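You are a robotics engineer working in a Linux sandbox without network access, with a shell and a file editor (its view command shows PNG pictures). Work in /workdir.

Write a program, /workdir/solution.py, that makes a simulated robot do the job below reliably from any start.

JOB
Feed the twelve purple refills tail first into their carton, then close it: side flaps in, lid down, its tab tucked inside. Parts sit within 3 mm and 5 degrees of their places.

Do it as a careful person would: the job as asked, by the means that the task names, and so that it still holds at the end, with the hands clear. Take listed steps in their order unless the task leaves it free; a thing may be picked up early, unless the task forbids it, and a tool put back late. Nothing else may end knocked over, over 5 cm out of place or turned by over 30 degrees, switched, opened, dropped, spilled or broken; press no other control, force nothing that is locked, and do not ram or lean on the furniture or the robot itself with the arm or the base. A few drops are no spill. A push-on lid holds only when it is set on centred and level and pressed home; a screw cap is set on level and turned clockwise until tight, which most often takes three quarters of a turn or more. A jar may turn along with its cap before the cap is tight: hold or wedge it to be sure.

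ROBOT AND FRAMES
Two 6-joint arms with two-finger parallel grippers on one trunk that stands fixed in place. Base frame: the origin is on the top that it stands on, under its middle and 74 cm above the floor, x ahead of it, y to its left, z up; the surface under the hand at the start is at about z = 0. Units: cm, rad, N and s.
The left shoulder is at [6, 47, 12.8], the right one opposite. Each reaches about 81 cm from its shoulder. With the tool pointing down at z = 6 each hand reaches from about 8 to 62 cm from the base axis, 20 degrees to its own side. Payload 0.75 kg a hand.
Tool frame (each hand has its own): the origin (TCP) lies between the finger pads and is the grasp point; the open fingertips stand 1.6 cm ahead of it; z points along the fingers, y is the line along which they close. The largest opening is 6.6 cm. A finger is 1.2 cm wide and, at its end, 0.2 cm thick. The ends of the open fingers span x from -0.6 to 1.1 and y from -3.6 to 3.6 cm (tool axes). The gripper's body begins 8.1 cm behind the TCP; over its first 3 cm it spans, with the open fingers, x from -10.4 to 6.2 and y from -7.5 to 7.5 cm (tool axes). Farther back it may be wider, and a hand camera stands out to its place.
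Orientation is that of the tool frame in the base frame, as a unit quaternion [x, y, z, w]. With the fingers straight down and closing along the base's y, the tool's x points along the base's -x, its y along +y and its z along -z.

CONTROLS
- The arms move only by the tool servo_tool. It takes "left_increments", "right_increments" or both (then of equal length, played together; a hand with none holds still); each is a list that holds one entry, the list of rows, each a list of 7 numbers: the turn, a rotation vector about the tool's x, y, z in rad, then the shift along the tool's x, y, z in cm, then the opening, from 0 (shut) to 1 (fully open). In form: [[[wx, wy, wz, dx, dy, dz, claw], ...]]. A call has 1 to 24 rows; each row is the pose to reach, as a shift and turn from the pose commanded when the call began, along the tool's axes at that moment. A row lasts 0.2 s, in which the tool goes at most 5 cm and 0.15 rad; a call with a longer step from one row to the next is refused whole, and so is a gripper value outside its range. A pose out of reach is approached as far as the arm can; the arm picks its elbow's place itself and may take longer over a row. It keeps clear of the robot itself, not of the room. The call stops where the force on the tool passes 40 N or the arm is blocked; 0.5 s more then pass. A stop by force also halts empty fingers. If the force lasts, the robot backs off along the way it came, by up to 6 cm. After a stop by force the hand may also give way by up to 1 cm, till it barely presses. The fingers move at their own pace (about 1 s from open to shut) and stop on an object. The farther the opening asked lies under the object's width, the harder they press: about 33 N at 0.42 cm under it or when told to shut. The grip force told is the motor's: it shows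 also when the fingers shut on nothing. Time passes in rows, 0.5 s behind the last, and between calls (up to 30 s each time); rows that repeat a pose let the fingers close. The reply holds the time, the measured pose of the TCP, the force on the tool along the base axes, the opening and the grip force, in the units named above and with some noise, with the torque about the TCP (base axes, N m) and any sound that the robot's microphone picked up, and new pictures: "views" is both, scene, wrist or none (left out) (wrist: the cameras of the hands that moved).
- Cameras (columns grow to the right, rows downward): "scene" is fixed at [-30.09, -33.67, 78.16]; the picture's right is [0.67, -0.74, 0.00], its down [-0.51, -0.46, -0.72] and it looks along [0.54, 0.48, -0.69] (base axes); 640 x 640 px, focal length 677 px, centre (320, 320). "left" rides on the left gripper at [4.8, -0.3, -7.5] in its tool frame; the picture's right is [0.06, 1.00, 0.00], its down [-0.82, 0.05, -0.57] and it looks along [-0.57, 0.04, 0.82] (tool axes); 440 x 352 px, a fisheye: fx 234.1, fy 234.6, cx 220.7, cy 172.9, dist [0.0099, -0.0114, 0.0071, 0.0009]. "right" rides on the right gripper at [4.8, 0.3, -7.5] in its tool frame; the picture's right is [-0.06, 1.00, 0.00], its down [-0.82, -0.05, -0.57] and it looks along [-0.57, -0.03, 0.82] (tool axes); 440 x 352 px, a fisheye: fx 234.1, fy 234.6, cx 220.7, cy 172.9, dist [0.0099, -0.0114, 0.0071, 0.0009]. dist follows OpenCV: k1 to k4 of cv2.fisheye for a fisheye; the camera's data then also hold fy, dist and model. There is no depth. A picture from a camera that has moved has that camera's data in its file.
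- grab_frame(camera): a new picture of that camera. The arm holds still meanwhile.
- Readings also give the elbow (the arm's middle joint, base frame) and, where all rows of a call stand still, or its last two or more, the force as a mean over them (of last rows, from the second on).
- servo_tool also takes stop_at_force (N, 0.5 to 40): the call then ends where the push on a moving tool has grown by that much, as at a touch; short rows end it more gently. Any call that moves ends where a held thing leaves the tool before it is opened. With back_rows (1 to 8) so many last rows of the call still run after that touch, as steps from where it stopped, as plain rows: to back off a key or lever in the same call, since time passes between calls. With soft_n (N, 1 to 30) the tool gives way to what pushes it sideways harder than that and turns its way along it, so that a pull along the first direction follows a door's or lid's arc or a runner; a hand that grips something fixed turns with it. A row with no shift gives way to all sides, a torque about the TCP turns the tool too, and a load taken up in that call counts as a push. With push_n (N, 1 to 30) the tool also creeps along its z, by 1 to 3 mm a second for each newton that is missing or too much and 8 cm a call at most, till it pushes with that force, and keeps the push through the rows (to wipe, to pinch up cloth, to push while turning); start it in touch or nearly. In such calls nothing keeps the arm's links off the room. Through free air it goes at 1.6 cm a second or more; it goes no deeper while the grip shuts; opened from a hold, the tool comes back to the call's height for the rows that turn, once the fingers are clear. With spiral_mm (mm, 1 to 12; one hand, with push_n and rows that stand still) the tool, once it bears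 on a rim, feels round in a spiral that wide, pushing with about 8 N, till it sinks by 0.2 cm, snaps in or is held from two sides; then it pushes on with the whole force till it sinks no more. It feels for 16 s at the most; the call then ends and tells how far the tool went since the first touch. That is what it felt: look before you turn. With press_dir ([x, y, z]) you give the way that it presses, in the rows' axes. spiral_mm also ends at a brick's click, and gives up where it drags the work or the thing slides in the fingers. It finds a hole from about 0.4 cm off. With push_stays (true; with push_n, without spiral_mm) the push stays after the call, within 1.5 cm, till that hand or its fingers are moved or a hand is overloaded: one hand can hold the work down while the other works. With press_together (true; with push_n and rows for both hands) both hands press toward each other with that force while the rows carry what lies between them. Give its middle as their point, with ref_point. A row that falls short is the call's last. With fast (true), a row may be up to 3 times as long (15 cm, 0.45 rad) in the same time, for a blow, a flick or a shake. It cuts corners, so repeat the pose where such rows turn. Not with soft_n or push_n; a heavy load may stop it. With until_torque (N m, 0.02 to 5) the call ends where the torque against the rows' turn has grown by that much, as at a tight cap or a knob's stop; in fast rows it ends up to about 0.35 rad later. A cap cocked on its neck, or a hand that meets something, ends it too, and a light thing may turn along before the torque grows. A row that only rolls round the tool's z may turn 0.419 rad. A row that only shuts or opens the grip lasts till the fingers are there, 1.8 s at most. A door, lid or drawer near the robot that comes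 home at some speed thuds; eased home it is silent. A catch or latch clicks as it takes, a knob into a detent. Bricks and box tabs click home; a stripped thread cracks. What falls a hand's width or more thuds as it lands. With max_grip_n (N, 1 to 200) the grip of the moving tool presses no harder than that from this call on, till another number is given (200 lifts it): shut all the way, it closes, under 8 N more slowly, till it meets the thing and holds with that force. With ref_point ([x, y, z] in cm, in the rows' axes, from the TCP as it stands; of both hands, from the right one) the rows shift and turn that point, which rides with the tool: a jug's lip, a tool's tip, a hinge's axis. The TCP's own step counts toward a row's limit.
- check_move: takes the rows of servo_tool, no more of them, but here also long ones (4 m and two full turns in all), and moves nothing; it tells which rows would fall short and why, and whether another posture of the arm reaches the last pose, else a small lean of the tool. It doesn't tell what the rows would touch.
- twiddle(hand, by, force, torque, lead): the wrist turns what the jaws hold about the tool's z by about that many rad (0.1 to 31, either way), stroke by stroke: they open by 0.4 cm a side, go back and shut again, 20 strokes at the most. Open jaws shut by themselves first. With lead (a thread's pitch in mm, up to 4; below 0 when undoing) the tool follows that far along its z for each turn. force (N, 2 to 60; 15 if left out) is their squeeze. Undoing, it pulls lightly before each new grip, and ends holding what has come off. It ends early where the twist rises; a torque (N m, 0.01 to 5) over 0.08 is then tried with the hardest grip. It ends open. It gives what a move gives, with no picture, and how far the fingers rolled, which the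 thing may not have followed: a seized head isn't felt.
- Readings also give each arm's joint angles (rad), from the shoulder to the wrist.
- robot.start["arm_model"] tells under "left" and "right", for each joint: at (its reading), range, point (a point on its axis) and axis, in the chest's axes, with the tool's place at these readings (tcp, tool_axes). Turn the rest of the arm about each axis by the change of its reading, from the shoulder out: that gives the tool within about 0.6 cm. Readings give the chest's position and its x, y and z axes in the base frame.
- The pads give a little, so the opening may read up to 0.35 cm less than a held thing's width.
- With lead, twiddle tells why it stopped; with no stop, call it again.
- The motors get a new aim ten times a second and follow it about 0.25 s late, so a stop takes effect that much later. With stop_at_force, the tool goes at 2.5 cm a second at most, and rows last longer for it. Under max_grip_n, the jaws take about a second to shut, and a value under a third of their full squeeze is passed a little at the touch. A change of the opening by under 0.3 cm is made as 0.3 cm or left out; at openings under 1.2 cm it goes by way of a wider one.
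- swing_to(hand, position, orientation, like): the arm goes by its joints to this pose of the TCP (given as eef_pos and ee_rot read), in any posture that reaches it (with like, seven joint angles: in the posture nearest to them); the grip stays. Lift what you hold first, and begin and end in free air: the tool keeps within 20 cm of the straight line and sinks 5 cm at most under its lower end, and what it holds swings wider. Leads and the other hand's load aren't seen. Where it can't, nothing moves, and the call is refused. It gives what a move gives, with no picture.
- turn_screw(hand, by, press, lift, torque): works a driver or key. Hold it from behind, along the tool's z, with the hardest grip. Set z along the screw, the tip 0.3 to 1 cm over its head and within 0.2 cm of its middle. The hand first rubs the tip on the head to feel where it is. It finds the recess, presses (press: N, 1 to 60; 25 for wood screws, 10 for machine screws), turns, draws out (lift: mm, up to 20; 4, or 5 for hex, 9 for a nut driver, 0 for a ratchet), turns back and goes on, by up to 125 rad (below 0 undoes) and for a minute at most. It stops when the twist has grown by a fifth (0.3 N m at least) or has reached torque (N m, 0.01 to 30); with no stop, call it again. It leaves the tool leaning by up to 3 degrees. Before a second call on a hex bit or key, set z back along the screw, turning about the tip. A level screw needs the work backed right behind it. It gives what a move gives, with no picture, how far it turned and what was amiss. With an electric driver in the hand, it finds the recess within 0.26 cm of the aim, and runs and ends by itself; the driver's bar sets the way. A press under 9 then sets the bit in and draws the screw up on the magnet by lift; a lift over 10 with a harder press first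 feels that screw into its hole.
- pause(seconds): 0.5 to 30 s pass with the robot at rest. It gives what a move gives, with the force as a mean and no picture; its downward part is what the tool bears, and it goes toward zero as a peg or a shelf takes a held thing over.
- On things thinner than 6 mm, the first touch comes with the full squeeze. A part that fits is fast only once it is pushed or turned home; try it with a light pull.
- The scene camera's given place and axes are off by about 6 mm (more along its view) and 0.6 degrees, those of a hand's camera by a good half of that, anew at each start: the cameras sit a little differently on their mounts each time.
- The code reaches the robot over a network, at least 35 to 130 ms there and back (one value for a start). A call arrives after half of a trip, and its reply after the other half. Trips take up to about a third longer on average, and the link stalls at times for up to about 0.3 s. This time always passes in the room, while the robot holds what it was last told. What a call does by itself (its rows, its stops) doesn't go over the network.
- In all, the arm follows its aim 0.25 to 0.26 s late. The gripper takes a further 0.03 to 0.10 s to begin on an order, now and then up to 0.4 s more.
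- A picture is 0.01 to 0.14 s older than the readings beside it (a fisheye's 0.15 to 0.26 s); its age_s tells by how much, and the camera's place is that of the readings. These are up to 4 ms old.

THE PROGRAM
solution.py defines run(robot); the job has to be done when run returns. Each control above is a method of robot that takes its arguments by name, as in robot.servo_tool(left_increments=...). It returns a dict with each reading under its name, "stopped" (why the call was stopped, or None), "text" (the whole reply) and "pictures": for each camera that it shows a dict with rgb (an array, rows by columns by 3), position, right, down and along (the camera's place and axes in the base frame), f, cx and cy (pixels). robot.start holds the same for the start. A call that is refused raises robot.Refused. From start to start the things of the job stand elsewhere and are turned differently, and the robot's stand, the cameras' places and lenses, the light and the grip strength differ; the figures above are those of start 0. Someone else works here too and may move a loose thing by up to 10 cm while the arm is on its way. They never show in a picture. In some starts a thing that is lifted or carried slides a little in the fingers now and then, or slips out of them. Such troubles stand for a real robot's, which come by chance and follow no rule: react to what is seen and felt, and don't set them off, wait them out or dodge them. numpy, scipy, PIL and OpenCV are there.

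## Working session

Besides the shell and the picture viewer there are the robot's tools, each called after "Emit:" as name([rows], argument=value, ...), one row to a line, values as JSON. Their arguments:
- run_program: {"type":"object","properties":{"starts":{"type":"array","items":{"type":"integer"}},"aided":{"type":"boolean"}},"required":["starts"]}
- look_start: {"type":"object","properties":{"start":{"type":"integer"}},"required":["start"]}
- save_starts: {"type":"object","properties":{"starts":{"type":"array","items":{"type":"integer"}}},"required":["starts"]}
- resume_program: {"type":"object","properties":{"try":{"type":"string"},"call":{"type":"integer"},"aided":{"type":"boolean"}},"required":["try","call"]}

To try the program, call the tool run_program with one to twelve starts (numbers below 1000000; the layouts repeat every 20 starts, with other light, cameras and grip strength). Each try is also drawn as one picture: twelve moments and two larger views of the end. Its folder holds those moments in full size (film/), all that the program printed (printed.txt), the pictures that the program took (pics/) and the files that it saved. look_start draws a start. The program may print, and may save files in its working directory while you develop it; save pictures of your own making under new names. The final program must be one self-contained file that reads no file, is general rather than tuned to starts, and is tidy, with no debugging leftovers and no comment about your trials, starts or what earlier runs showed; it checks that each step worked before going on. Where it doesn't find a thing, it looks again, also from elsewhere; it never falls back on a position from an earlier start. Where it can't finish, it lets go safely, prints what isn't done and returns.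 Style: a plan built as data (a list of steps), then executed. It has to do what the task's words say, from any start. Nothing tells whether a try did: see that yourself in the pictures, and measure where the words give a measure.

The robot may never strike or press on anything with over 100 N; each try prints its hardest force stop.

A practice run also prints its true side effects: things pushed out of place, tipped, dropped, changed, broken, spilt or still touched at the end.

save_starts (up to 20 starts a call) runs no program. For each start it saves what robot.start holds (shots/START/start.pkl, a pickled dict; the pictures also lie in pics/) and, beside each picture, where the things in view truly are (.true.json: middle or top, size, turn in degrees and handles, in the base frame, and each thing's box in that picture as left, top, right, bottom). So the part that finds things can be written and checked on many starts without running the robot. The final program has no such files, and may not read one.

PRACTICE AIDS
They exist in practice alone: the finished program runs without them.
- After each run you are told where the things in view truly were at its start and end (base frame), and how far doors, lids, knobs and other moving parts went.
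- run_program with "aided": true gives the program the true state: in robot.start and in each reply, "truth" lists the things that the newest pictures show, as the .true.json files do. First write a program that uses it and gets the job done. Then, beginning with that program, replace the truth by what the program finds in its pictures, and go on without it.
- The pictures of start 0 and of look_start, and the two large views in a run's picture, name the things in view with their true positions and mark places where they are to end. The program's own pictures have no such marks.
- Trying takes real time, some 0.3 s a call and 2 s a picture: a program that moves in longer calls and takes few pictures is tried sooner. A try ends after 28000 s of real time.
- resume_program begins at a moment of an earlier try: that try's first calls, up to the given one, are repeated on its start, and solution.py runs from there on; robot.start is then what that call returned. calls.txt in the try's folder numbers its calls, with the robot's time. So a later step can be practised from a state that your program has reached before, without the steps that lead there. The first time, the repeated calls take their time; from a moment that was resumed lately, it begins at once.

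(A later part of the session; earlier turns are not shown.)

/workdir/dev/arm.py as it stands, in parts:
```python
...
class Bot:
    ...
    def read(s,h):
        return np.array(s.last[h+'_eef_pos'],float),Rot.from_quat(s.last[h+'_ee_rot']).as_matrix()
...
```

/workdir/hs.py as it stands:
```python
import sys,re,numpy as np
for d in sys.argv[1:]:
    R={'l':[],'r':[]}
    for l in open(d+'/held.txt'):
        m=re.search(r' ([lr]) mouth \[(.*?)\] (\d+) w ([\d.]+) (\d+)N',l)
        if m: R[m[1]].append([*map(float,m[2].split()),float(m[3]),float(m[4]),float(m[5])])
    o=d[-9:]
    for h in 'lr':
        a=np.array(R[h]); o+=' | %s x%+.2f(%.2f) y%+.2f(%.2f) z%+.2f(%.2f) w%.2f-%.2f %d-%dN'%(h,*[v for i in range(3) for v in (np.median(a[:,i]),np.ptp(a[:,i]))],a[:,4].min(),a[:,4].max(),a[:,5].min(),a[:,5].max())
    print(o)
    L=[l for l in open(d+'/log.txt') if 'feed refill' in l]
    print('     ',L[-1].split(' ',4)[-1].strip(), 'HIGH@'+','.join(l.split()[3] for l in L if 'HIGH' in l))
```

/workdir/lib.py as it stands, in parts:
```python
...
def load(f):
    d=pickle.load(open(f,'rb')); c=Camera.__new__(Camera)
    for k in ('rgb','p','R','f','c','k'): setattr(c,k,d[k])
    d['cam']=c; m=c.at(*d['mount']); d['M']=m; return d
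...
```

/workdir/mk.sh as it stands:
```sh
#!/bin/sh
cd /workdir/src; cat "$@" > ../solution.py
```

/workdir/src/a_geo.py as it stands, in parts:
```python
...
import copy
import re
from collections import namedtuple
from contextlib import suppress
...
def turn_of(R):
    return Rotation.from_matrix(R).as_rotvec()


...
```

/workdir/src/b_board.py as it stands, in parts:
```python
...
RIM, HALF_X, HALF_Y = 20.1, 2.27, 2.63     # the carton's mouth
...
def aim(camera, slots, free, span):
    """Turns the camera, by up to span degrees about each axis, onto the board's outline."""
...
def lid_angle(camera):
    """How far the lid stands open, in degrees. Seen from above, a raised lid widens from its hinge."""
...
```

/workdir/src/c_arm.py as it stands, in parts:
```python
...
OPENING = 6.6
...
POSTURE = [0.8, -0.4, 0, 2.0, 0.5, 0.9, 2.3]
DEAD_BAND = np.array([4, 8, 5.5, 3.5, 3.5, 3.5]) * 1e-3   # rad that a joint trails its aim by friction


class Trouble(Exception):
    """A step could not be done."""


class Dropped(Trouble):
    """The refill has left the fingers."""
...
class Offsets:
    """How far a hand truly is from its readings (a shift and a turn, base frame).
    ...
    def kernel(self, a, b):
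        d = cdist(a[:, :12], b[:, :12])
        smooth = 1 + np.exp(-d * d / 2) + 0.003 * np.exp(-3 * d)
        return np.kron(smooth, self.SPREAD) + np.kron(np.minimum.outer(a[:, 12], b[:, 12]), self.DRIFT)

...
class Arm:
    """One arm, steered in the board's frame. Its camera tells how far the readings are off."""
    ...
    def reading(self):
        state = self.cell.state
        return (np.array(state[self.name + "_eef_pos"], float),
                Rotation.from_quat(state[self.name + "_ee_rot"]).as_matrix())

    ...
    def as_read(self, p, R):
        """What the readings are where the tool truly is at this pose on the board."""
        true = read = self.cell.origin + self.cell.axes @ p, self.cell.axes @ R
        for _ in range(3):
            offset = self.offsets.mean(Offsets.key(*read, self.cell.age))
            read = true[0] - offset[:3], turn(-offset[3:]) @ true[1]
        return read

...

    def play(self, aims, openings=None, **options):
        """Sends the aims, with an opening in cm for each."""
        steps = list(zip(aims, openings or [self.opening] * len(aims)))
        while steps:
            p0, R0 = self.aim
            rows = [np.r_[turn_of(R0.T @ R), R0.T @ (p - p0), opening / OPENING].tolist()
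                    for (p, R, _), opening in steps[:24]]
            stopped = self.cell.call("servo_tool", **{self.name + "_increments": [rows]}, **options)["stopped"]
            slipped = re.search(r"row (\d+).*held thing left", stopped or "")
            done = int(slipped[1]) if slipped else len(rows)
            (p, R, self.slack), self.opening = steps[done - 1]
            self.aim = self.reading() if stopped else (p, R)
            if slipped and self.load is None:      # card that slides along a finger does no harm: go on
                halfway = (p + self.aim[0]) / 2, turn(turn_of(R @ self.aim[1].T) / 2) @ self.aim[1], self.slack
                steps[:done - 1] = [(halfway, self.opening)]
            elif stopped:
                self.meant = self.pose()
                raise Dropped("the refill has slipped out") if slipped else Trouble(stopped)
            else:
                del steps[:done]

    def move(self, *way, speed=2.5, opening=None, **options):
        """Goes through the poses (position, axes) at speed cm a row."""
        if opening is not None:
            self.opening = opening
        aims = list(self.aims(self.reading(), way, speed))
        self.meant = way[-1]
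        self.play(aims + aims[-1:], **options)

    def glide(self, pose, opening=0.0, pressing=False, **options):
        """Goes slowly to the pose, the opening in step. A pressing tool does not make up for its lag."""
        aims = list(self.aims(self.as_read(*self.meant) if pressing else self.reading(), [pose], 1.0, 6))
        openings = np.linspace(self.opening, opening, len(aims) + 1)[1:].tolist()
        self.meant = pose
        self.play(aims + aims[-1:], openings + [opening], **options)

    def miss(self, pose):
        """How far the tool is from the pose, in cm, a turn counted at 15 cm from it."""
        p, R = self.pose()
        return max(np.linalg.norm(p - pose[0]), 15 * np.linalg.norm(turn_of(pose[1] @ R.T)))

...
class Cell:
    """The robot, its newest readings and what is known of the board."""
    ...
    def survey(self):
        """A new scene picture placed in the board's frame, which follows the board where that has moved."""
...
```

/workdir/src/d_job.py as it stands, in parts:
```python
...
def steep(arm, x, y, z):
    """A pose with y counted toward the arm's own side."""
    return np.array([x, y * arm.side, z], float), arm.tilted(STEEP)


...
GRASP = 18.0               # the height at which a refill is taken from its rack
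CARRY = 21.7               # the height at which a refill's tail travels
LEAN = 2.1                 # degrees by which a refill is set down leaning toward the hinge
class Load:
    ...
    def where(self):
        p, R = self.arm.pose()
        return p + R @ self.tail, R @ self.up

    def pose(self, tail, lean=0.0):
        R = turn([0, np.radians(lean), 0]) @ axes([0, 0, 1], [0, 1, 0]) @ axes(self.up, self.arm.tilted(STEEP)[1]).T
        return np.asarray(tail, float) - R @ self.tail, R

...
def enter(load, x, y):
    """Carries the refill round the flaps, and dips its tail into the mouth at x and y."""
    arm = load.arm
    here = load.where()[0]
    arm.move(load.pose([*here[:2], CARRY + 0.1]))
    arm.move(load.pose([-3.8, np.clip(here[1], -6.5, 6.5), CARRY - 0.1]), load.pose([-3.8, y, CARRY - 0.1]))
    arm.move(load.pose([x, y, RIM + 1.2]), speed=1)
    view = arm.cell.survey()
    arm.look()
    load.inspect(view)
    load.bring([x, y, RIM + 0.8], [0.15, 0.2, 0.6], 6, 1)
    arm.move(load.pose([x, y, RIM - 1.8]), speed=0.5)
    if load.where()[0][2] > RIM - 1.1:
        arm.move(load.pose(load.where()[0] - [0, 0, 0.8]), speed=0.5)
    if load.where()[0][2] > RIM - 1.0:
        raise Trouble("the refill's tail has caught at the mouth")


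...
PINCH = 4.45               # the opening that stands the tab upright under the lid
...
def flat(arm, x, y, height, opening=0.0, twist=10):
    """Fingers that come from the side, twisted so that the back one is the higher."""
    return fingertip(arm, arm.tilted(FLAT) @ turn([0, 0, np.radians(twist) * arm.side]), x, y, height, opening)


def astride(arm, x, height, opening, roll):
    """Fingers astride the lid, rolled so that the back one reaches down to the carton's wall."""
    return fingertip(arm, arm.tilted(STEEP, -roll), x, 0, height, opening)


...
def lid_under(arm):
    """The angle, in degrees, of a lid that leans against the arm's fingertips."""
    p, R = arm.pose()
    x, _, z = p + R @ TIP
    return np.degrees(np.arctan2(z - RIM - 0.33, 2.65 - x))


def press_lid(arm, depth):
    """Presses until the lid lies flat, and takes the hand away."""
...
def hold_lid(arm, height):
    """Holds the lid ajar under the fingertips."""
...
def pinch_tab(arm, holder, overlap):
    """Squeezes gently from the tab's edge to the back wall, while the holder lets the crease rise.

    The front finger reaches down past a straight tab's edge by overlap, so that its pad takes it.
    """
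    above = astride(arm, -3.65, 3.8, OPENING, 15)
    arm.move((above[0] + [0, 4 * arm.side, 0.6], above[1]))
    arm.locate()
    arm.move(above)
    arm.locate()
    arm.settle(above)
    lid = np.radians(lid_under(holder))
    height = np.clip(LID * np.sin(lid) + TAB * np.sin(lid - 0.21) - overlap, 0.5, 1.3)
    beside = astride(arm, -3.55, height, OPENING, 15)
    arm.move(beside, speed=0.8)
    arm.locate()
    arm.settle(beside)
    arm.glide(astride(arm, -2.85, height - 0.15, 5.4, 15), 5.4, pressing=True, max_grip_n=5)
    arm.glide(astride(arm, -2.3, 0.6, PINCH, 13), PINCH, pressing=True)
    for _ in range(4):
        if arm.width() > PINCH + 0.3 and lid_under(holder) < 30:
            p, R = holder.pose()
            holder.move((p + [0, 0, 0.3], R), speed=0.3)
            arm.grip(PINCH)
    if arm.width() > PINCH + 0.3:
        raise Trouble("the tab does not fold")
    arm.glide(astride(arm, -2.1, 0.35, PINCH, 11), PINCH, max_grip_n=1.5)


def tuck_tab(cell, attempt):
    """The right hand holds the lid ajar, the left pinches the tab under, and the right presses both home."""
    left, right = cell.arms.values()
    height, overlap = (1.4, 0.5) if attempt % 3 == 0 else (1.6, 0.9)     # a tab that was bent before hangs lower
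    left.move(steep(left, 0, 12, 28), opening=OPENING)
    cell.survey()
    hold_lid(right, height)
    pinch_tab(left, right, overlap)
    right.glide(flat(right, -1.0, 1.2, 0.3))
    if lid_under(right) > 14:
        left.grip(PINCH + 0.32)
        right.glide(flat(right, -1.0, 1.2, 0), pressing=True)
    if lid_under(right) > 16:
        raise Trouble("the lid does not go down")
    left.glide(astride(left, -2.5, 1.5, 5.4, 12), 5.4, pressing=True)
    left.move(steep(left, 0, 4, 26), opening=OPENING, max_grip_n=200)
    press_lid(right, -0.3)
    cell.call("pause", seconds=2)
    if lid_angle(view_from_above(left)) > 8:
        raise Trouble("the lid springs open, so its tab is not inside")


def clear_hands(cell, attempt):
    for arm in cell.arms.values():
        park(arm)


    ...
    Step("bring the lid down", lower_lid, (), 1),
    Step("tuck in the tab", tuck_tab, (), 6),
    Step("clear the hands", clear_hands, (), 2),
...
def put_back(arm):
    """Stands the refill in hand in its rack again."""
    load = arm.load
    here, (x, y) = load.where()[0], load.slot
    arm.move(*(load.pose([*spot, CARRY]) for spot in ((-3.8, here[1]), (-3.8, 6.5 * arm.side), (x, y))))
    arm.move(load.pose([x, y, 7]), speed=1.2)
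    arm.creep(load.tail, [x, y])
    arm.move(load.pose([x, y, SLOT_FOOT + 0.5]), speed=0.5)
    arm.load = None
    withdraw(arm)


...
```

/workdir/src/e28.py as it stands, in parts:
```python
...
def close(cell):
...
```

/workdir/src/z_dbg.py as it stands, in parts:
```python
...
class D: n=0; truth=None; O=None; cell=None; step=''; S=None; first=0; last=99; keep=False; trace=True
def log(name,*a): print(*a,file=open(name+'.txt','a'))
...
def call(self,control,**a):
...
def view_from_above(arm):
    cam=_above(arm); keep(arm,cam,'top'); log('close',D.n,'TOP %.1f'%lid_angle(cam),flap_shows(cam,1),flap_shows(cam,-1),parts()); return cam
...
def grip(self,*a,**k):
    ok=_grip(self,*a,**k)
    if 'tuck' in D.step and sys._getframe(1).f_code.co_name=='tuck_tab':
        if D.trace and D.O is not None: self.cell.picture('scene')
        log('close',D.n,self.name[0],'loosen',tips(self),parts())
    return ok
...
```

```bash
cd /workdir; cat > cl.sh <<'E'
#!/bin/sh
for d in "$@"; do echo == $d; sed -n '/hold_lid/,$p' $d/close.txt | sed 's/ lef [-0-9.]*//; s/ rig [-0-9.]*//; s/False False//; s/_tab//; s/^[0-9]* //; s/pinch //; s/settled/set/; s/\[/ /g; s/\]//g; s/  */ /g' | grep -v 'meet_lid\|hold_lid'; done
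E
./cl.sh runs/047*
```

```text
== runs/047_start1021
r set T -0.82 -1.16 1.53 lid 20.2 tuc 12.7 2.1 0. est 19.0
l set F -3.5 0.89 B 2.86 -0.79 w6.57 0N lid 20.5 tuc 12.7 2.1 -0.1 est 18.9
l F -3.13 0.57 B 2.56 -0.93 w5.89 6N lid 20.6 tuc 16 2.2 -0.1
l F -2.93 0.37 B 2.72 -0.95 w5.80 3N lid 20.9 tuc 27.1 2.4 -0.1
l F -1.75 0.09 B 2.48 -0.73 w4.31 3N lid 39.3 tuc 100 2.2 -0.4
r tuck T -0.97 -0.86 2.35 lid 33.5 tuc 100 2. -0.2
l loosen F -2.2 -0.38 B 2.52 -1.23 w4.80 0N lid 32.6 tuc 99.5 1.9 -0.1
r tuck T -1.25 -0.8 2.2 lid 32.4 tuc 99.3 1.8 -0.1
r set T -0.76 -1.27 1.41 lid 19.8 tuc 59.3 2.1 0. est 17.6
l set F -3.52 0.45 B 2.86 -1.24 w6.60 0N lid 20.4 tuc 58.8 2.1 0. est 18.5
l F -2.69 0.34 B 2.44 -1.02 w5.30 0N lid 20.6 tuc 69.5 2.1 0. 
l F -1.9 0.36 B 2.35 -0.55 w4.34 28N lid 19.9 tuc 100 2.1 -3.8
l F -2.82 0.85 B 1.42 -0.04 w4.34 28N lid 22.1 tuc 100 1.2 -1.2
r tuck T -0.73 -1.13 2.08 lid 21.9 tuc 100 1.2 -1.2
l loosen F -2.88 1.72 B 1.76 0.75 w4.74 0N lid -0 tuc 87.6 1.2 -1.9
r tuck T -1.1 -1.23 0.21 lid -0 tuc 87.4 1.2 -1.8
l tuck F -3.15 2.97 B 2.05 1.77 w5.33 0N lid -0 tuc 87.1 1.2 -1.8
r press_lid T -1.14 -1.24 0.19 lid -0 tuc 86.7 1.1 -1.8
r press_lid T -1.35 -1.55 2.16 lid 0 tuc 86.6 1.3 -1.7
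r set T -0.81 -1.26 1.29 lid 0 tuc 86.6 1.3 -1.7 est 15.6
l set F -3.64 0.67 B 2.74 -1.03 w6.60 0N lid 0 1.3 -1.7 est 16.4
l F -2.92 0.4 B 2.38 -1.04 w5.49 0N lid 0 tuc 86.6 1.3 -1.7
l F -2.25 0.17 B 2.07 -0.81 w4.43 31N lid -0.1 tuc 86.7 1. -1.8
l F -2.26 0.19 B 2.05 -0.7 w4.40 30N lid -0.1 tuc 87 1. -1.7
r tuck T -1.11 -0.9 0.27 lid -0.1 tuc 87.2 1. -1.7
l tuck F -2.51 1.41 B 2.79 0.29 w5.42 0N lid -0 tuc 87.1 1.3 -1.7
r press_lid T -1.13 -0.82 0.13 lid -0 tuc 86.7 1.3 -1.7
r press_lid T -1.38 -1.08 2.67 lid 0 tuc 86.6 1.4 -1.7
TOP 1.0 lid 0 tuc 86.6 1.4 -1.7
```

```bash
cd /workdir; grep -v body runs/047_start1021/extra.txt | cut -c1-150; cat > t39.py <<'E'
from lib import *
import zlib,base64
for f in sorted(glob.glob('runs/045_*/state_*'))[:18]:
    S=pickle.loads(zlib.decompress(base64.b85decode(eval(open(f).read().split(' ',2)[2]))))
    cell=Cell.__new__(Cell); cell.__dict__.update(S['cell']); o=f[14:-4].ljust(18)
    for h,s in S['arms'].items():
        a=Arm.__new__(Arm); a.cell=cell; s=dict(s); a.offsets=O=Offsets(); O.seen,O.firmness,O.pull=s.pop('offsets'); a.__dict__.update(s)
        firm=block_diag(*O.firmness); inv=np.linalg.inv(np.eye(len(firm))+firm@O.kernel(O.seen,O.seen)); O.weights=inv@np.concatenate(O.pull)
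        p,R=a.as_read(*a.meant); o+=' | %s %s'%((a.aim[0]-p).round(1),np.degrees(turn_of(a.aim[1]@R.T)).round(0))
    print(o)
E
python3 t39.py
```

```text
489 tuck in the tab ['stopped in row 3 (left hand): the held thing left the tool; the commanded pose is now the measured one']
535 tuck in the tab ['stopped in row 7 (left hand): the held thing left the tool; the commanded pose is now the measured one']
596 tuck in the tab ['stopped in row 7 (left hand): the held thing left the tool; the commanded pose is now the measured one']
1021/state_16_406  | [-0.1 -4.7  1.4] [-2. -0. -0.] | [ 0.  -0.2  0.9] [ 1. -1. -0.]
1021/state_19_456  | [-0.2 -5.2  0.8] [-1. -0. -0.] | [-0.2  0.   1.3] [ 2. -0.  0.]
1021/state_4_25    | [-0.5  0.3  1.1] [-1. -0. -0.] | [-0.1 -0.2  1.2] [ 2. -0. -0.]
1142/state_16_420  | [0.1 0.1 1.5] [-2. -1.  0.] | [-0.1 -0.3  0.6] [ 1. -1. -0.]
1142/state_19_473  | [-0.1 -0.4  0.9] [-1. -0. -0.] | [-0.1 -0.1  1.3] [ 1. -0. -0.]
1142/state_4_26    | [-0.2  0.2  1.2] [-2. -0. -0.] | [-0.2 -0.3  1.1] [ 2. -0.  0.]
1263/state_16_424  | [0.  0.2 1.6] [-2. -1. -0.] | [ 0.1 -0.2  0.9] [ 1. -1. -0.]
1263/state_19_478  | [-0.2 -0.5  1.1] [-1. -0. -0.] | [ 0.2 -0.1  1.4] [ 2. -0. -0.]
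1263/state_4_25    | [-0.   0.3  0.9] [-2. -1.  0.] | [-0.1 -0.4  0.9] [ 2. -0. -0.]
1384/state_16_399  | [-0.1 -2.2  1.6] [-2. -1. -0.] | [-0.1 -0.3  0.8] [ 1. -1.  0.]
1384/state_19_453  | [-0.2 -2.7  0.9] [-1. -0. -0.] | [-0.  -0.1  1.1] [ 1. -0.  0.]
1384/state_4_26    | [-0.3  0.3  1.2] [-2. -0.  0.] | [-0.1 -0.4  0.9] [ 2. -0. -0.]
1505/state_16_426  | [0.  0.2 1.6] [-2. -0.  0.] | [ 0.1 -0.3  0.7] [ 1. -1. -0.]
1505/state_19_479  | [-0.1 -0.4  1. ] [-1. -0. -0.] | [ 0.  -0.1  1.4] [1. 0. 0.]
1505/state_4_27    | [-0.3  0.2  1.1] [-2. -0. -0.] | [-0.3 -0.3  1.1] [ 2. -0. -0.]
1626/state_16_399  | [0.1 0.1 1.4] [-2. -0.  0.] | [0.1 0.5 1. ] [ 1. -1. -0.]
1626/state_19_450  | [-0.  -0.4  1.1] [-1. -0.  0.] | [0.1 0.6 1.6] [ 2. -0. -1.]
1626/state_4_28    | [-0.4  0.2  1. ] [-2. -1. -0.] | [-0.1 -0.4  1.2] [ 2. -0. -0.]
```

```bash
cd /workdir; python3 - <<'E'
s=open('src/c_arm.py').read()
def rep(a,b):
    global s
    assert a in s,a
    s=s.replace(a,b)
a=s.index("    def play(self"); b=s.index("    def miss(self")
s=s[:a]+'''    def play(self, aims, openings=None, **options):
        """Sends the aims, with an opening in cm for each; False where card sliding off a finger cut that short."""
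        steps = list(zip(aims, openings or [self.opening] * len(aims)))
        for i in range(0, len(steps), 24):
            p0, R0 = self.aim
            part = steps[i:i + 24]
            rows = [np.r_[turn_of(R0.T @ R), R0.T @ (p - p0), opening / OPENING].tolist() for (p, R, _), opening in part]
            stopped = self.cell.call("servo_tool", **{self.name + "_increments": [rows]}, **options)["stopped"]
            (p, R, self.slack), self.opening = part[-1]
            self.aim = self.reading() if stopped else (p, R)
            if stopped:
                self.meant = self.pose()
                if "held thing" not in stopped:
                    raise Trouble(stopped)
                if self.load is not None:
                    raise Dropped("the refill has slipped out")
                arm = self.cell.arms["left" if "left hand" in stopped else "right"]
                arm.aim = p, R = arm.reading()
                arm.play([(p + [0, 0, SAG], R, arm.slack)] * 2)
                return False
        return True

    def move(self, *way, speed=2.5, opening=None, **options):
        """Goes through the poses (position, axes) at speed cm a row."""
        if opening is not None:
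            self.opening = opening
        aims = list(self.aims(self.reading(), way, speed))
        self.meant = way[-1]
        if not self.play(aims + aims[-1:], **options):
            self.move(way[-1], speed=speed)

    def glide(self, pose, opening=0.0, pressing=False, **options):
        """Goes slowly to the pose, the opening in step. A pressing tool does not make up for its lag."""
        aims = list(self.aims(self.as_read(*self.meant) if pressing else self.reading(), [pose], 1.0, 6))
        openings = np.linspace(self.opening, opening, len(aims) + 1)[1:].tolist()
        self.meant = pose
        if not self.play(aims + aims[-1:], openings + [opening], **options):
            self.move(pose, speed=0.5)

'''+s[b:]
rep("\n\nclass Trouble","SAG = 1.0                  # by which a hand hangs under its aim\n\n\nclass Trouble")
s=s.replace("by friction\nSAG","by friction\nSAG")
open('src/c_arm.py','w').write(s)
s=open('src/a_geo.py').read()
rep("import re\n","")
open('src/a_geo.py','w').write(s)
s=open('src/d_job.py').read()
rep("CARRY = 21.7 ","CARRY = 22.8 ")
rep('''    """Carries the refill round the flaps, and dips its tail into the mouth at x and y."""
    arm = load.arm
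    here = load.where()[0]
    arm.move(load.pose([*here[:2], CARRY + 0.1]))
    arm.move(load.pose([-3.8, np.clip(here[1], -6.5, 6.5), CARRY - 0.1]), load.pose([-3.8, y, CARRY - 0.1]))
    arm.move(load.pose([x, y, RIM + 1.2]), speed=1)
''','''    """Carries the refill over the flap, and dips its tail into the mouth at x and y."""
    arm = load.arm
    here = load.where()[0]
    arm.move(load.pose([*here[:2], CARRY]))
    arm.move(load.pose([x, np.clip(here[1], -7, 7), CARRY]), load.pose([x, y, CARRY]))
    arm.move(load.pose([x, y, RIM + 1.4]), speed=1)
''')
rep("for spot in ((-3.8, here[1]), (-3.8, 6.5 * arm.side), (x, y))","for spot in ((-1, here[1]), (-1, 7 * arm.side), (x, y))")
a=s.index("def tuck_tab("); b=s.index("def clear_hands")
s=s[:a]+'''def tuck_tab(cell, attempt):
    """The right hand holds the lid ajar, the left pinches the tab under, and the right presses both home."""
    left, right = cell.arms.values()
    if attempt == 0 or lid_angle(view_from_above(left)) > 8:
        height, overlap = (1.4, 0.5) if attempt % 4 == 0 else (1.5, 0.9)   # a tab that was bent before hangs lower
        left.move(steep(left, 0, 12, 28), opening=OPENING)
        cell.survey()
        hold_lid(right, height)
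        pinch_tab(left, right, overlap)
        sink_tab(right, left)
    left.move(steep(left, 0, 4, 26), opening=OPENING, max_grip_n=200)
    right.move(flat(right, -1.2, 1.2, min(0.9, ...
'''[:0]+'''def sink_tab(arm, pincher):
    """Lowers the lid until the pinched tab has entered behind the front wall; the pinch then lets go."""
    if lid_under(arm) > 31:
        raise Trouble("the lid stands too high to be pressed")
    arm.glide(flat(arm, -1.0, 1.2, 0.3))
    if lid_under(arm) > 14:
        pincher.grip(PINCH + 0.32)
        arm.glide(flat(arm, -1.0, 1.2, 0), pressing=True)
    if lid_under(arm) > 16:
        raise Trouble("the lid does not go down")
    pincher.glide(astride(pincher, -2.5, 1.5, 5.4, 12), 5.4, pressing=True)
    pincher.move(steep(pincher, 0, 4, 26), opening=OPENING, max_grip_n=200)


def tuck_tab(cell, attempt):
    """The right hand holds the lid ajar, the left pinches the tab under, and the right presses both home."""
    left, right = cell.arms.values()
    height, overlap = (1.4, 0.5) if attempt % 4 == 0 else (1.5, 0.9)     # a tab that was bent before hangs lower
    tucked = attempt > 0 and lid_angle(view_from_above(left)) < 8
    left.move(steep(left, 0, 12, 28), opening=OPENING)
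    cell.survey()
    hold_lid(right, height)
    if not tucked:
        pinch_tab(left, right, overlap)
        sink_tab(right, left)
    press_lid(right, -0.3)
    cell.call("pause", seconds=2)
    if lid_angle(view_from_above(left)) > 8:
        raise Trouble("the lid springs open, so its tab is not inside")


'''+s[b:]
rep("            arm.grip(PINCH)\n","            arm.grip(PINCH, 6)\n")
rep("lid_under(holder) < 30:","lid_under(holder) < 28:")
rep('tuck_tab, (), 6)','tuck_tab, (), 8)')
open('src/d_job.py','w').write(s)
s=open('src/z_dbg.py').read()
rep("f_code.co_name=='tuck_tab'","f_code.co_name=='sink_tab'")
s+='''_enter=enter
def enter(load,x,y):
    _move=Arm.move; zs=[]
    def move(self,*a,**k): _move(self,*a,**k); zs.append(round(load.where()[0][2],1))
    Arm.move=move
    try: _enter(load,x,y)
    finally: Arm.move=_move; log('carry',D.step,load.arm.name[0],*zs)
'''
open('src/z_dbg.py','w').write(s)
E
sed -n 1,12p src/c_arm.py; ./mk.sh a_geo.py b_board.py c_arm.py d_job.py z_dbg.py; python3 -c "import solution"
```

```text
# ---------------------------------------------------------------- the arms

OPENING = 6.6
# A finger's outline as its hand's camera sees it, wide open, in the tool frame.
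FINGER = np.array([[1.852, 5.299, -3.171], [0.858, 3.332, 1.637], [-0.105, 3.286, 1.532], [-2.067, 3.772, -4.5]])
TIP = np.array([-0.1, 0, 1.55])            # the lowest corner of the shut fingers
POSTURE = [0.8, -0.4, 0, 2.0, 0.5, 0.9, 2.3]
DEAD_BAND = np.array([4, 8, 5.5, 3.5, 3.5, 3.5]) * 1e-3   # rad that a joint trails its aim by friction
SAG = 1.0                  # by which a hand hangs under its aim
```

Emit:
run_program(starts=[1747,1626,3013,3136], aided=true)

```text
start 1747: the program ran to its end; ended at 706 s after 565 calls; force stops 0; side effects: none; picture: runs/048_start1747/film.png
truly, at the start (base frame, cm): purple ink refill middle [14.8, 9.0, 10.3], turned 180.0 degrees; purple ink refill middle [22.8, 9.0, 10.3], turned 180.0 degrees; purple ink refill middle [14.8, 13.5, 10.3], turned 180.0 degrees; purple ink refill middle [22.8, 13.5, 10.3], turned 180.0 degrees; purple ink refill middle [14.8, 18.0, 10.3], turned 180.0 degrees; purple ink refill middle [22.8, 18.0, 10.3], turned 180.0 degrees; purple ink refill middle [14.8, -18.0, 10.3], turned 180.0 degrees; purple ink refill middle [22.8, -18.0, 10.3], turned 180.0 degrees; purple ink refill middle [14.8, -22.5, 10.3], turned 180.0 degrees; purple ink refill middle [22.8, -22.5, 10.3], turned 180.0 degrees; purple ink refill middle [14.8, -27.0, 10.3], turned 180.0 degrees; purple ink refill middle [22.8, -27.0, 10.3], turned 180.0 degrees; purple ink carton tuck tab middle [23.4, -4.5, 24.1], turned to 12.0 degrees (shut 100.0, open 0.0); purple ink carton right flap middle [19.0, -7.7, 21.0], turned to 118.0 degrees (shut 0.0, open 140.0); purple ink carton lid middle [22.0, -4.5, 21.7], turned to 122.0 degrees (shut 0.0, open 150.0); purple ink carton left flap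 middle [19.0, -1.4, 21.1], turned to 112.0 degrees (shut 0.0, open 140.0)
truly, at the end (base frame, cm): purple ink carton right flap middle [18.9, -6.1, 20.2], turned to 1.4 degrees (shut 0.0, open 140.0); purple ink carton lid middle [18.8, -4.4, 20.3], turned to 0.0 degrees (shut 0.0, open 150.0); purple ink carton tuck tab middle [16.6, -4.4, 19.7], turned to 83.0 degrees (shut 100.0, open 0.0); purple ink refill carton middle [18.7, -4.4, 10.7], turned -90.0 degrees; refill packing board middle [18.8, -4.5, 3.5], turned -90.0 degrees; refill carton leaflet middle [46.9, -1.4, 13.3], turned -94.0 degrees; practice cloth middle [31.0, -58.8, 1.5], its own corners [[22.3, -52.1, 2.0], [20.2, -65.6, 0.2], [38.8, -64.4, 1.2], [40.8, -54.1, 0.1]], 31% lying open
truly, parts that move: purple ink carton tuck tab turns from 100 (shut) to 0 (open) degrees: 12 at the start, 12 to 100 on the way, 83 at the end; purple ink carton right flap turns from 0 (shut) to 140 (open) degrees: 118 at the start, 1.4 to 118.1 on the way, 1.4 at the end; purple ink carton lid turns from 0 (shut) to 150 (open) degrees: 122 at the start, -0 to 122 on the way, 0 at the end; purple ink carton left flap turns from 0 (shut) to 140 (open) degrees: 112 at the start, 1.4 to 112.2 on the way, 4.5 at the end
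tuck in the tab: the lid stands too high to be pressed
Done: twelve refills are in the carton, and it is closed.
lid 0 rig 1.4 tuc 83 [2.  0.1]

start 1626: the program ran to its end; ended at 639 s after 526 calls; force stops 0; side effects: none; picture: runs/048_start1626/film.png
truly, at the start (base frame, cm): purple ink refill middle [14.8, 19.0, 10.3], turned 180.0 degrees; purple ink refill middle [22.8, 19.0, 10.3], turned 180.0 degrees; purple ink refill middle [14.8, 23.5, 10.3], turned 180.0 degrees; purple ink refill middle [22.8, 23.5, 10.3], turned 180.0 degrees; purple ink refill middle [14.8, 28.0, 10.3], turned 180.0 degrees; purple ink refill middle [22.8, 28.0, 10.3], turned 180.0 degrees; purple ink refill middle [14.8, -8.0, 10.3], turned 180.0 degrees; purple ink refill middle [22.8, -8.0, 10.3], turned 180.0 degrees; purple ink refill middle [14.8, -12.5, 10.3], turned 180.0 degrees; purple ink refill middle [22.8, -12.5, 10.3], turned 180.0 degrees; purple ink refill middle [14.8, -17.0, 10.3], turned 180.0 degrees; purple ink refill middle [22.8, -17.0, 10.3], turned 180.0 degrees; purple ink carton tuck tab middle [23.4, 5.5, 24.1], turned to 12.0 degrees (shut 100.0, open 0.0); purple ink carton right flap middle [19.0, 2.3, 21.0], turned to 118.0 degrees (shut 0.0, open 140.0); purple ink carton lid middle [22.0, 5.5, 21.7], turned to 122.0 degrees (shut 0.0, open 150.0); purple ink carton left flap middle [19.0, 8.6, 21.1], turned to 112.0 degrees (shut 0.0, open 140.0)
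truly, at the end (base frame, cm): purple ink carton right flap middle [19.0, 3.9, 20.2], turned to 1.4 degrees (shut 0.0, open 140.0); purple ink carton left flap middle [19.0, 7.2, 20.2], turned to 1.4 degrees (shut 0.0, open 140.0); purple ink carton lid middle [18.9, 5.5, 20.3], turned to 0.0 degrees (shut 0.0, open 150.0); purple ink carton tuck tab middle [16.7, 5.6, 19.7], turned to 83.0 degrees (shut 100.0, open 0.0); purple ink refill carton middle [18.8, 5.5, 10.7], turned -91.0 degrees; refill packing board middle [18.8, 5.5, 3.5], turned -90.0 degrees; refill carton leaflet middle [47.2, 0.7, 13.3], turned -91.0 degrees; practice cloth middle [31.0, -48.8, 1.5], its own corners [[22.3, -42.1, 2.0], [20.2, -55.6, 0.2], [38.8, -54.4, 1.2], [40.8, -44.1, 0.1]], 31% lying open
truly, parts that move: purple ink carton tuck tab turns from 100 (shut) to 0 (open) degrees: 12 at the start, 12 to 100.1 on the way, 83 at the end; purple ink carton right flap turns from 0 (shut) to 140 (open) degrees: 118 at the start, 1.4 to 118.1 on the way, 1.4 at the end; purple ink carton lid turns from 0 (shut) to 150 (open) degrees: 122 at the start, -0 to 122.2 on the way, 0 at the end; purple ink carton left flap turns from 0 (shut) to 140 (open) degrees: 112 at the start, 1.4 to 112.1 on the way, 1.4 at the end
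Done: twelve refills are in the carton, and it is closed.
lid 0 rig 1.4 tuc 83 [2.1 0. ]

start 3013: the program ran to its end; ended at 642 s after 539 calls; force stops 0; side effects: none; picture: runs/048_start3013/film.png
truly, at the start (base frame, cm): purple ink refill middle [14.8, 9.0, 10.3], turned 180.0 degrees; purple ink refill middle [22.8, 9.0, 10.3], turned 180.0 degrees; purple ink refill middle [14.8, 13.5, 10.3], turned 180.0 degrees; purple ink refill middle [22.8, 13.5, 10.3], turned 180.0 degrees; purple ink refill middle [14.8, 18.0, 10.3], turned 180.0 degrees; purple ink refill middle [22.8, 18.0, 10.3], turned 180.0 degrees; purple ink refill middle [14.8, -18.0, 10.3], turned 180.0 degrees; purple ink refill middle [22.8, -18.0, 10.3], turned 180.0 degrees; purple ink refill middle [14.8, -22.5, 10.3], turned 180.0 degrees; purple ink refill middle [22.8, -22.5, 10.3], turned 180.0 degrees; purple ink refill middle [14.8, -27.0, 10.3], turned 180.0 degrees; purple ink refill middle [22.8, -27.0, 10.3], turned 180.0 degrees; purple ink carton tuck tab middle [23.4, -4.5, 24.1], turned to 12.0 degrees (shut 100.0, open 0.0); purple ink carton right flap middle [19.0, -7.7, 21.0], turned to 118.0 degrees (shut 0.0, open 140.0); purple ink carton lid middle [22.0, -4.5, 21.7], turned to 122.0 degrees (shut 0.0, open 150.0); purple ink carton left flap middle [19.0, -1.4, 21.1], turned to 112.0 degrees (shut 0.0, open 140.0)
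truly, at the end (base frame, cm): purple ink carton right flap middle [19.0, -6.1, 20.2], turned to 1.4 degrees (shut 0.0, open 140.0); purple ink carton lid middle [19.0, -4.5, 20.3], turned to 0.0 degrees (shut 0.0, open 150.0); purple ink carton tuck tab middle [16.8, -4.4, 19.7], turned to 89.3 degrees (shut 100.0, open 0.0); purple ink refill carton middle [18.9, -4.5, 10.7], turned -90.0 degrees; refill carton leaflet middle [41.5, 5.3, 13.3], turned -88.0 degrees; refill packing board middle [18.8, -4.5, 3.5], turned -90.0 degrees; practice cloth middle [31.0, -58.8, 1.5], its own corners [[22.3, -52.1, 2.0], [20.2, -65.6, 0.2], [38.8, -64.4, 1.2], [40.8, -54.1, 0.1]], 31% lying open
truly, parts that move: purple ink carton tuck tab turns from 100 (shut) to 0 (open) degrees: 12 at the start, 12 to 100.1 on the way, 89.3 at the end; purple ink carton right flap turns from 0 (shut) to 140 (open) degrees: 118 at the start, 1.3 to 118.1 on the way, 1.4 at the end; purple ink carton lid turns from 0 (shut) to 150 (open) degrees: 122 at the start, -0 to 122 on the way, 0 at the end; purple ink carton left flap turns from 0 (shut) to 140 (open) degrees: 112 at the start, 1.3 to 112.1 on the way, 1.3 at the end
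Done: twelve refills are in the carton, and it is closed.
lid 0 rig 1.4 tuc 89.3 [2.1 0. ]

start 3136: the program ran to its end; ended at 686 s after 577 calls; force stops 0; side effects: none; picture: runs/048_start3136/film.png
truly, at the start (base frame, cm): purple ink refill middle [14.8, 19.0, 10.3], turned 180.0 degrees; purple ink refill middle [22.8, 19.0, 10.3], turned 180.0 degrees; purple ink refill middle [14.8, 23.5, 10.3], turned 180.0 degrees; purple ink refill middle [22.8, 23.5, 10.3], turned 180.0 degrees; purple ink refill middle [14.8, 28.0, 10.3], turned 180.0 degrees; purple ink refill middle [22.8, 28.0, 10.3], turned 180.0 degrees; purple ink refill middle [14.8, -8.0, 10.3], turned 180.0 degrees; purple ink refill middle [22.8, -8.0, 10.3], turned 180.0 degrees; purple ink refill middle [14.8, -12.5, 10.3], turned 180.0 degrees; purple ink refill middle [22.8, -12.5, 10.3], turned 180.0 degrees; purple ink refill middle [14.8, -17.0, 10.3], turned 180.0 degrees; purple ink refill middle [22.8, -17.0, 10.3], turned 180.0 degrees; purple ink carton tuck tab middle [23.4, 5.5, 24.1], turned to 12.0 degrees (shut 100.0, open 0.0); purple ink carton right flap middle [19.0, 2.3, 21.0], turned to 118.0 degrees (shut 0.0, open 140.0); purple ink carton lid middle [22.0, 5.5, 21.7], turned to 122.0 degrees (shut 0.0, open 150.0); purple ink carton left flap middle [19.0, 8.6, 21.1], turned to 112.0 degrees (shut 0.0, open 140.0)
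truly, at the end (base frame, cm): purple ink carton right flap middle [18.9, 3.8, 20.2], turned to 1.4 degrees (shut 0.0, open 140.0); purple ink carton lid middle [18.8, 5.5, 20.3], turned to 0.0 degrees (shut 0.0, open 150.0); purple ink carton tuck tab middle [16.6, 5.5, 19.7], turned to 83.0 degrees (shut 100.0, open 0.0); purple ink refill carton middle [18.7, 5.5, 10.7], turned -90.0 degrees; refill packing board middle [18.8, 5.5, 3.5], turned -90.0 degrees; refill carton leaflet middle [44.9, 9.9, 13.3], turned -89.0 degrees; practice cloth middle [31.0, -48.8, 1.5], its own corners [[22.3, -42.1, 2.0], [20.2, -55.6, 0.2], [38.8, -54.4, 1.2], [40.8, -44.1, 0.1]], 31% lying open
truly, parts that move: purple ink carton tuck tab turns from 100 (shut) to 0 (open) degrees: 12 at the start, 12 to 100 on the way, 83 at the end; purple ink carton right flap turns from 0 (shut) to 140 (open) degrees: 118 at the start, 1.4 to 118.1 on the way, 1.4 at the end; purple ink carton lid turns from 0 (shut) to 150 (open) degrees: 122 at the start, -0 to 122.8 on the way, 0 at the end; purple ink carton left flap turns from 0 (shut) to 140 (open) degrees: 112 at the start, 1.4 to 113.2 on the way, 4.3 at the end
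tuck in the tab: the lid springs open, so its tab is not inside
Done: twelve refills are in the carton, and it is closed.
lid 0 rig 1.4 tuc 83 [2. 0.]
```

```bash
cd /workdir; ls; ls runs | tail -8; python3 hs.py runs/048_*; for s in 1747 3136 3013; do echo == $s; ./cl.sh runs/048_start$s; done
```

```text
__pycache__
ba.pkl
ba.py
cl.sh
dev
dump.py
hs.py
ik.py
lib.py
mk.sh
mont.py
ob2.py
obs.py
ov.py
pics
runs
shots
show.py
solution.py
src
src_old1
src_old2
st.sh
start0
t1.py
t10.py
t11.py
t12.py
t13.py
t14.py
t15.py
t16.py
t17.py
t18.py
t19.py
t2.py
t20.py
t21.py
t22.py
t23.py
t24.py
t25.py
t26.py
t27.py
t28.py
t29.py
t3.py
t30.py
t31.py
t32.py
t33.py
t34.py
t35.py
t36.py
t37.py
t38.py
t39.py
t4.py
t5.py
t6.py
t7.py
t8.py
t9.py
v
045_start2231
045_start2352
046_start1989
047_start1021
048_start1626
048_start1747
048_start3013
048_start3136
start1626 | l x-0.06(0.07) y-0.11(0.23) z-0.11(0.08) w0.16-0.18 32-33N | r x-0.08(0.06) y+0.14(0.20) z-0.12(0.13) w0.14-0.16 33-34N
      (1.8 -1.2|88) (1.1 -1.1|87) (0.5 -1.3|87) (-0.2 -1.3|87) (-0.8 -1.2|87) (-1.4 -1.2|87) (1.6 1.3|88) (1.1 1.2|88) (0.4 1.2|87) (-0.2 1.3|87) (-0.8 1.2|87) (-1.4 1.2|87) HIGH@
start1747 | l x+0.04(0.05) y-0.13(0.13) z-0.14(0.20) w0.15-0.19 30-31N | r x-0.04(0.10) y+0.10(0.10) z-0.11(0.05) w0.15-0.19 31-32N
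      (1.8 -1.2|89) (1.2 -1.3|88) (0.5 -1.3|87) (-0.2 -1.3|87) (-0.8 -1.3|87) (-1.5 -1.2|86) (1.7 1.2|88) (1.1 1.2|88) (0.4 1.2|87) (0.0 0.9|87) (-0.8 1.2|86) (-1.4 1.2|86) HIGH@
start3013 | l x+0.01(0.07) y-0.12(0.16) z-0.20(0.24) w0.12-0.18 33-34N | r x-0.04(0.13) y+0.06(0.11) z-0.07(0.30) w0.15-0.18 32-34N
      (1.8 -1.3|88) (1.0 -1.2|87) (0.4 -1.2|87) (-0.2 -1.2|87) (-0.9 -1.2|87) (-1.6 -1.0|87) (1.6 1.2|87) (1.1 1.3|87) (0.5 1.2|87) (-0.2 1.3|87) (-0.8 1.2|87) (-1.4 1.1|87) HIGH@
start3136 | l x-0.04(0.11) y-0.14(0.10) z-0.16(0.30) w0.15-0.18 33-33N | r x-0.27(0.09) y+0.11(0.17) z-0.17(0.11) w0.15-0.18 32-34N
      (1.9 -1.3|88) (1.2 -1.3|87) (0.6 -1.3|87) (-0.1 -1.0|87) (-0.7 -1.3|87) (-1.3 -1.3|86) (1.7 1.2|88) (1.2 1.2|88) (0.5 1.2|87) (0.0 1.2|87) (-0.7 1.1|86) (-1.4 1.1|86) HIGH@
== 1747
== runs/048_start1747
r set T -0.71 -1.16 1.58 lid 20.8 tuc 12.2 2.1 -0.1 est 20.4
l set F -3.6 1.35 B 2.77 -0.4 w6.60 0N lid 24.9 tuc 12.2 2.1 -0.1 est 24.8
l F -3.23 1.23 B 2.21 -0.26 w5.64 5N lid 29.6 tuc 25.1 1.9 -0.1
l F -2.11 1.51 B 2.18 0.56 w4.39 0N lid 34.7 tuc 82.1 2.1 0.1
l F -1.88 0.74 B 2.44 -0.06 w4.39 0N lid 34.5 tuc 100 2.1 0.1
TOP 43.3 lid 44.1 tuc 60.6 2.1 0. 
r set T -0.87 -1.2 1.54 lid 19.8 tuc 59.4 2.1 0. est 18.9
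l set F -3.48 0.44 B 2.89 -1.27 w6.60 0N lid 17.4 tuc 58.9 2.1 0. est 16.3
l F -2.89 0.21 B 2.22 -1.19 w5.30 0N lid 17.8 tuc 71.4 1.8 0. 
l F -2.49 0.11 B 2.11 -1.01 w4.73 6N lid 15.8 tuc 90.1 1.8 0. 
l F -2.21 0.27 B 2.2 -0.57 w4.49 5N lid 15.9 tuc 99.2 1.9 0.1
r sink T -0.79 -1.07 1.16 lid 14 tuc 97 2. 0.2
l sink F -2.52 1.56 B 2.61 0.49 w5.24 0N lid 7.6 tuc 89.5 1.9 0. 
r press_lid T -1.1 -1.07 0.25 lid -0 tuc 83 2. 0.
r press_lid T -1.22 -1.24 2.81 lid 0 tuc 83 2. 0.1
TOP 0.0 lid 0 tuc 83 2. 0.1
== 3136
== runs/048_start3136
r set T -0.77 -1.18 1.45 lid 18.3 tuc 12.7 2.1 -0.1 est 18.2
l set F -3.58 0.89 B 2.8 -0.82 w6.60 0N lid 17.9 tuc 12.7 2.1 -0.1 est 18.3
l F -3.24 0.7 B 2.44 -0.82 w5.88 6N lid 19 tuc 19 2.1 0. 
l F -3.09 0.5 B 2.55 -0.8 w5.79 3N lid 19.1 tuc 30 2.2 0. 
l F -1.88 1.15 B 2.44 0.31 w4.41 0N lid 18.3 tuc 84 2.1 -0.1
r sink T -1.27 -1.27 0.61 lid 3.8 tuc 56.1 2.1 -0.1
l sink F -2.39 2.13 B 2.98 0.98 w5.49 0N lid 2.5 tuc 49.6 2.1 -0.1
r press_lid T -1.4 -1.2 0.34 lid -0 tuc 30 2. -0.1
r press_lid T -1.47 -1.43 2.83 lid 38.4 tuc 46.7 2.1 -0.1
TOP 39.0 lid 39.9 tuc 47 2.1 -0.1
TOP 38.6 lid 39.9 tuc 47 2.1 -0.1
r set T -0.84 -1.13 1.52 lid 19.1 tuc 47.1 2.1 -0.1 est 18.8
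l set F -3.6 0.48 B 2.77 -1.25 w6.60 0N lid 16 tuc 47.5 2.1 -0.1 est 15.8
l F -3.02 0.18 B 2.13 -1.23 w5.34 0N lid 16.5 tuc 69 1.7 0. 
l F -2.45 0.26 B 2.08 -0.8 w4.65 3N lid 14.4 tuc 92.9 1.7 0.1
l F -1.97 0.5 B 2.36 -0.36 w4.41 8N lid 15.4 tuc 100 2.1 -0.1
r sink T -0.87 -1.17 1.35 lid 15.3 tuc 99.7 2.1 -0.1
l loosen F -2.16 0.49 B 2.54 -0.45 w4.80 0N lid 11.1 tuc 89.3 2. -0.1
r sink T -0.88 -1.11 0.77 lid 7.5 tuc 87.7 2. 0.
l sink F -2.36 1.69 B 2.73 0.53 w5.22 0N lid 5.9 tuc 87.1 2. 0.
r press_lid T -0.91 -1.09 0.44 lid 1.6 tuc 84.2 2. 0.
r press_lid T -1.05 -1.38 3.14 lid 0 tuc 83 2. 0.
TOP 1.9 lid 0 tuc 83 2. 0.
== 3013
== runs/048_start3013
r set T -0.9 -1.17 1.38 lid 19.2 tuc 12.2 2.1 0. est 16.5
l set F -3.55 0.72 B 2.81 -1.03 w6.60 0N lid 20 tuc 12.2 2. 0. est 17.6
l F -3.3 0.67 B 2.37 -0.88 w5.88 6N lid 22.1 tuc 21.4 2.1 0. 
l F -3.18 0.47 B 2.42 -0.86 w5.76 3N lid 25.2 tuc 44.5 2. -0.1
l F -1.96 0.23 B 2.31 -0.62 w4.35 29N lid 22.8 tuc 100.1 2.1 0.1
r sink T -0.67 -1.18 1.49 lid 21.3 tuc 100.1 2.2 0.2
l loosen F -2.24 0.25 B 2.5 -0.67 w4.83 0N lid -0 tuc 90.3 2. 0.
r sink T -1.28 -1.06 0.09 lid -0 tuc 90 2. 0.
l sink F -2.68 1.52 B 2.61 0.33 w5.43 0N lid -0 tuc 89.8 2. 0.
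r press_lid T -1.24 -0.92 0.06 lid -0 tuc 89.4 2.1 0.1
r press_lid T -1.45 -1.46 2.31 lid 0 tuc 89.3 2.1 0. 
TOP 1.0 lid 0 tuc 89.3 2.1 0. 
```

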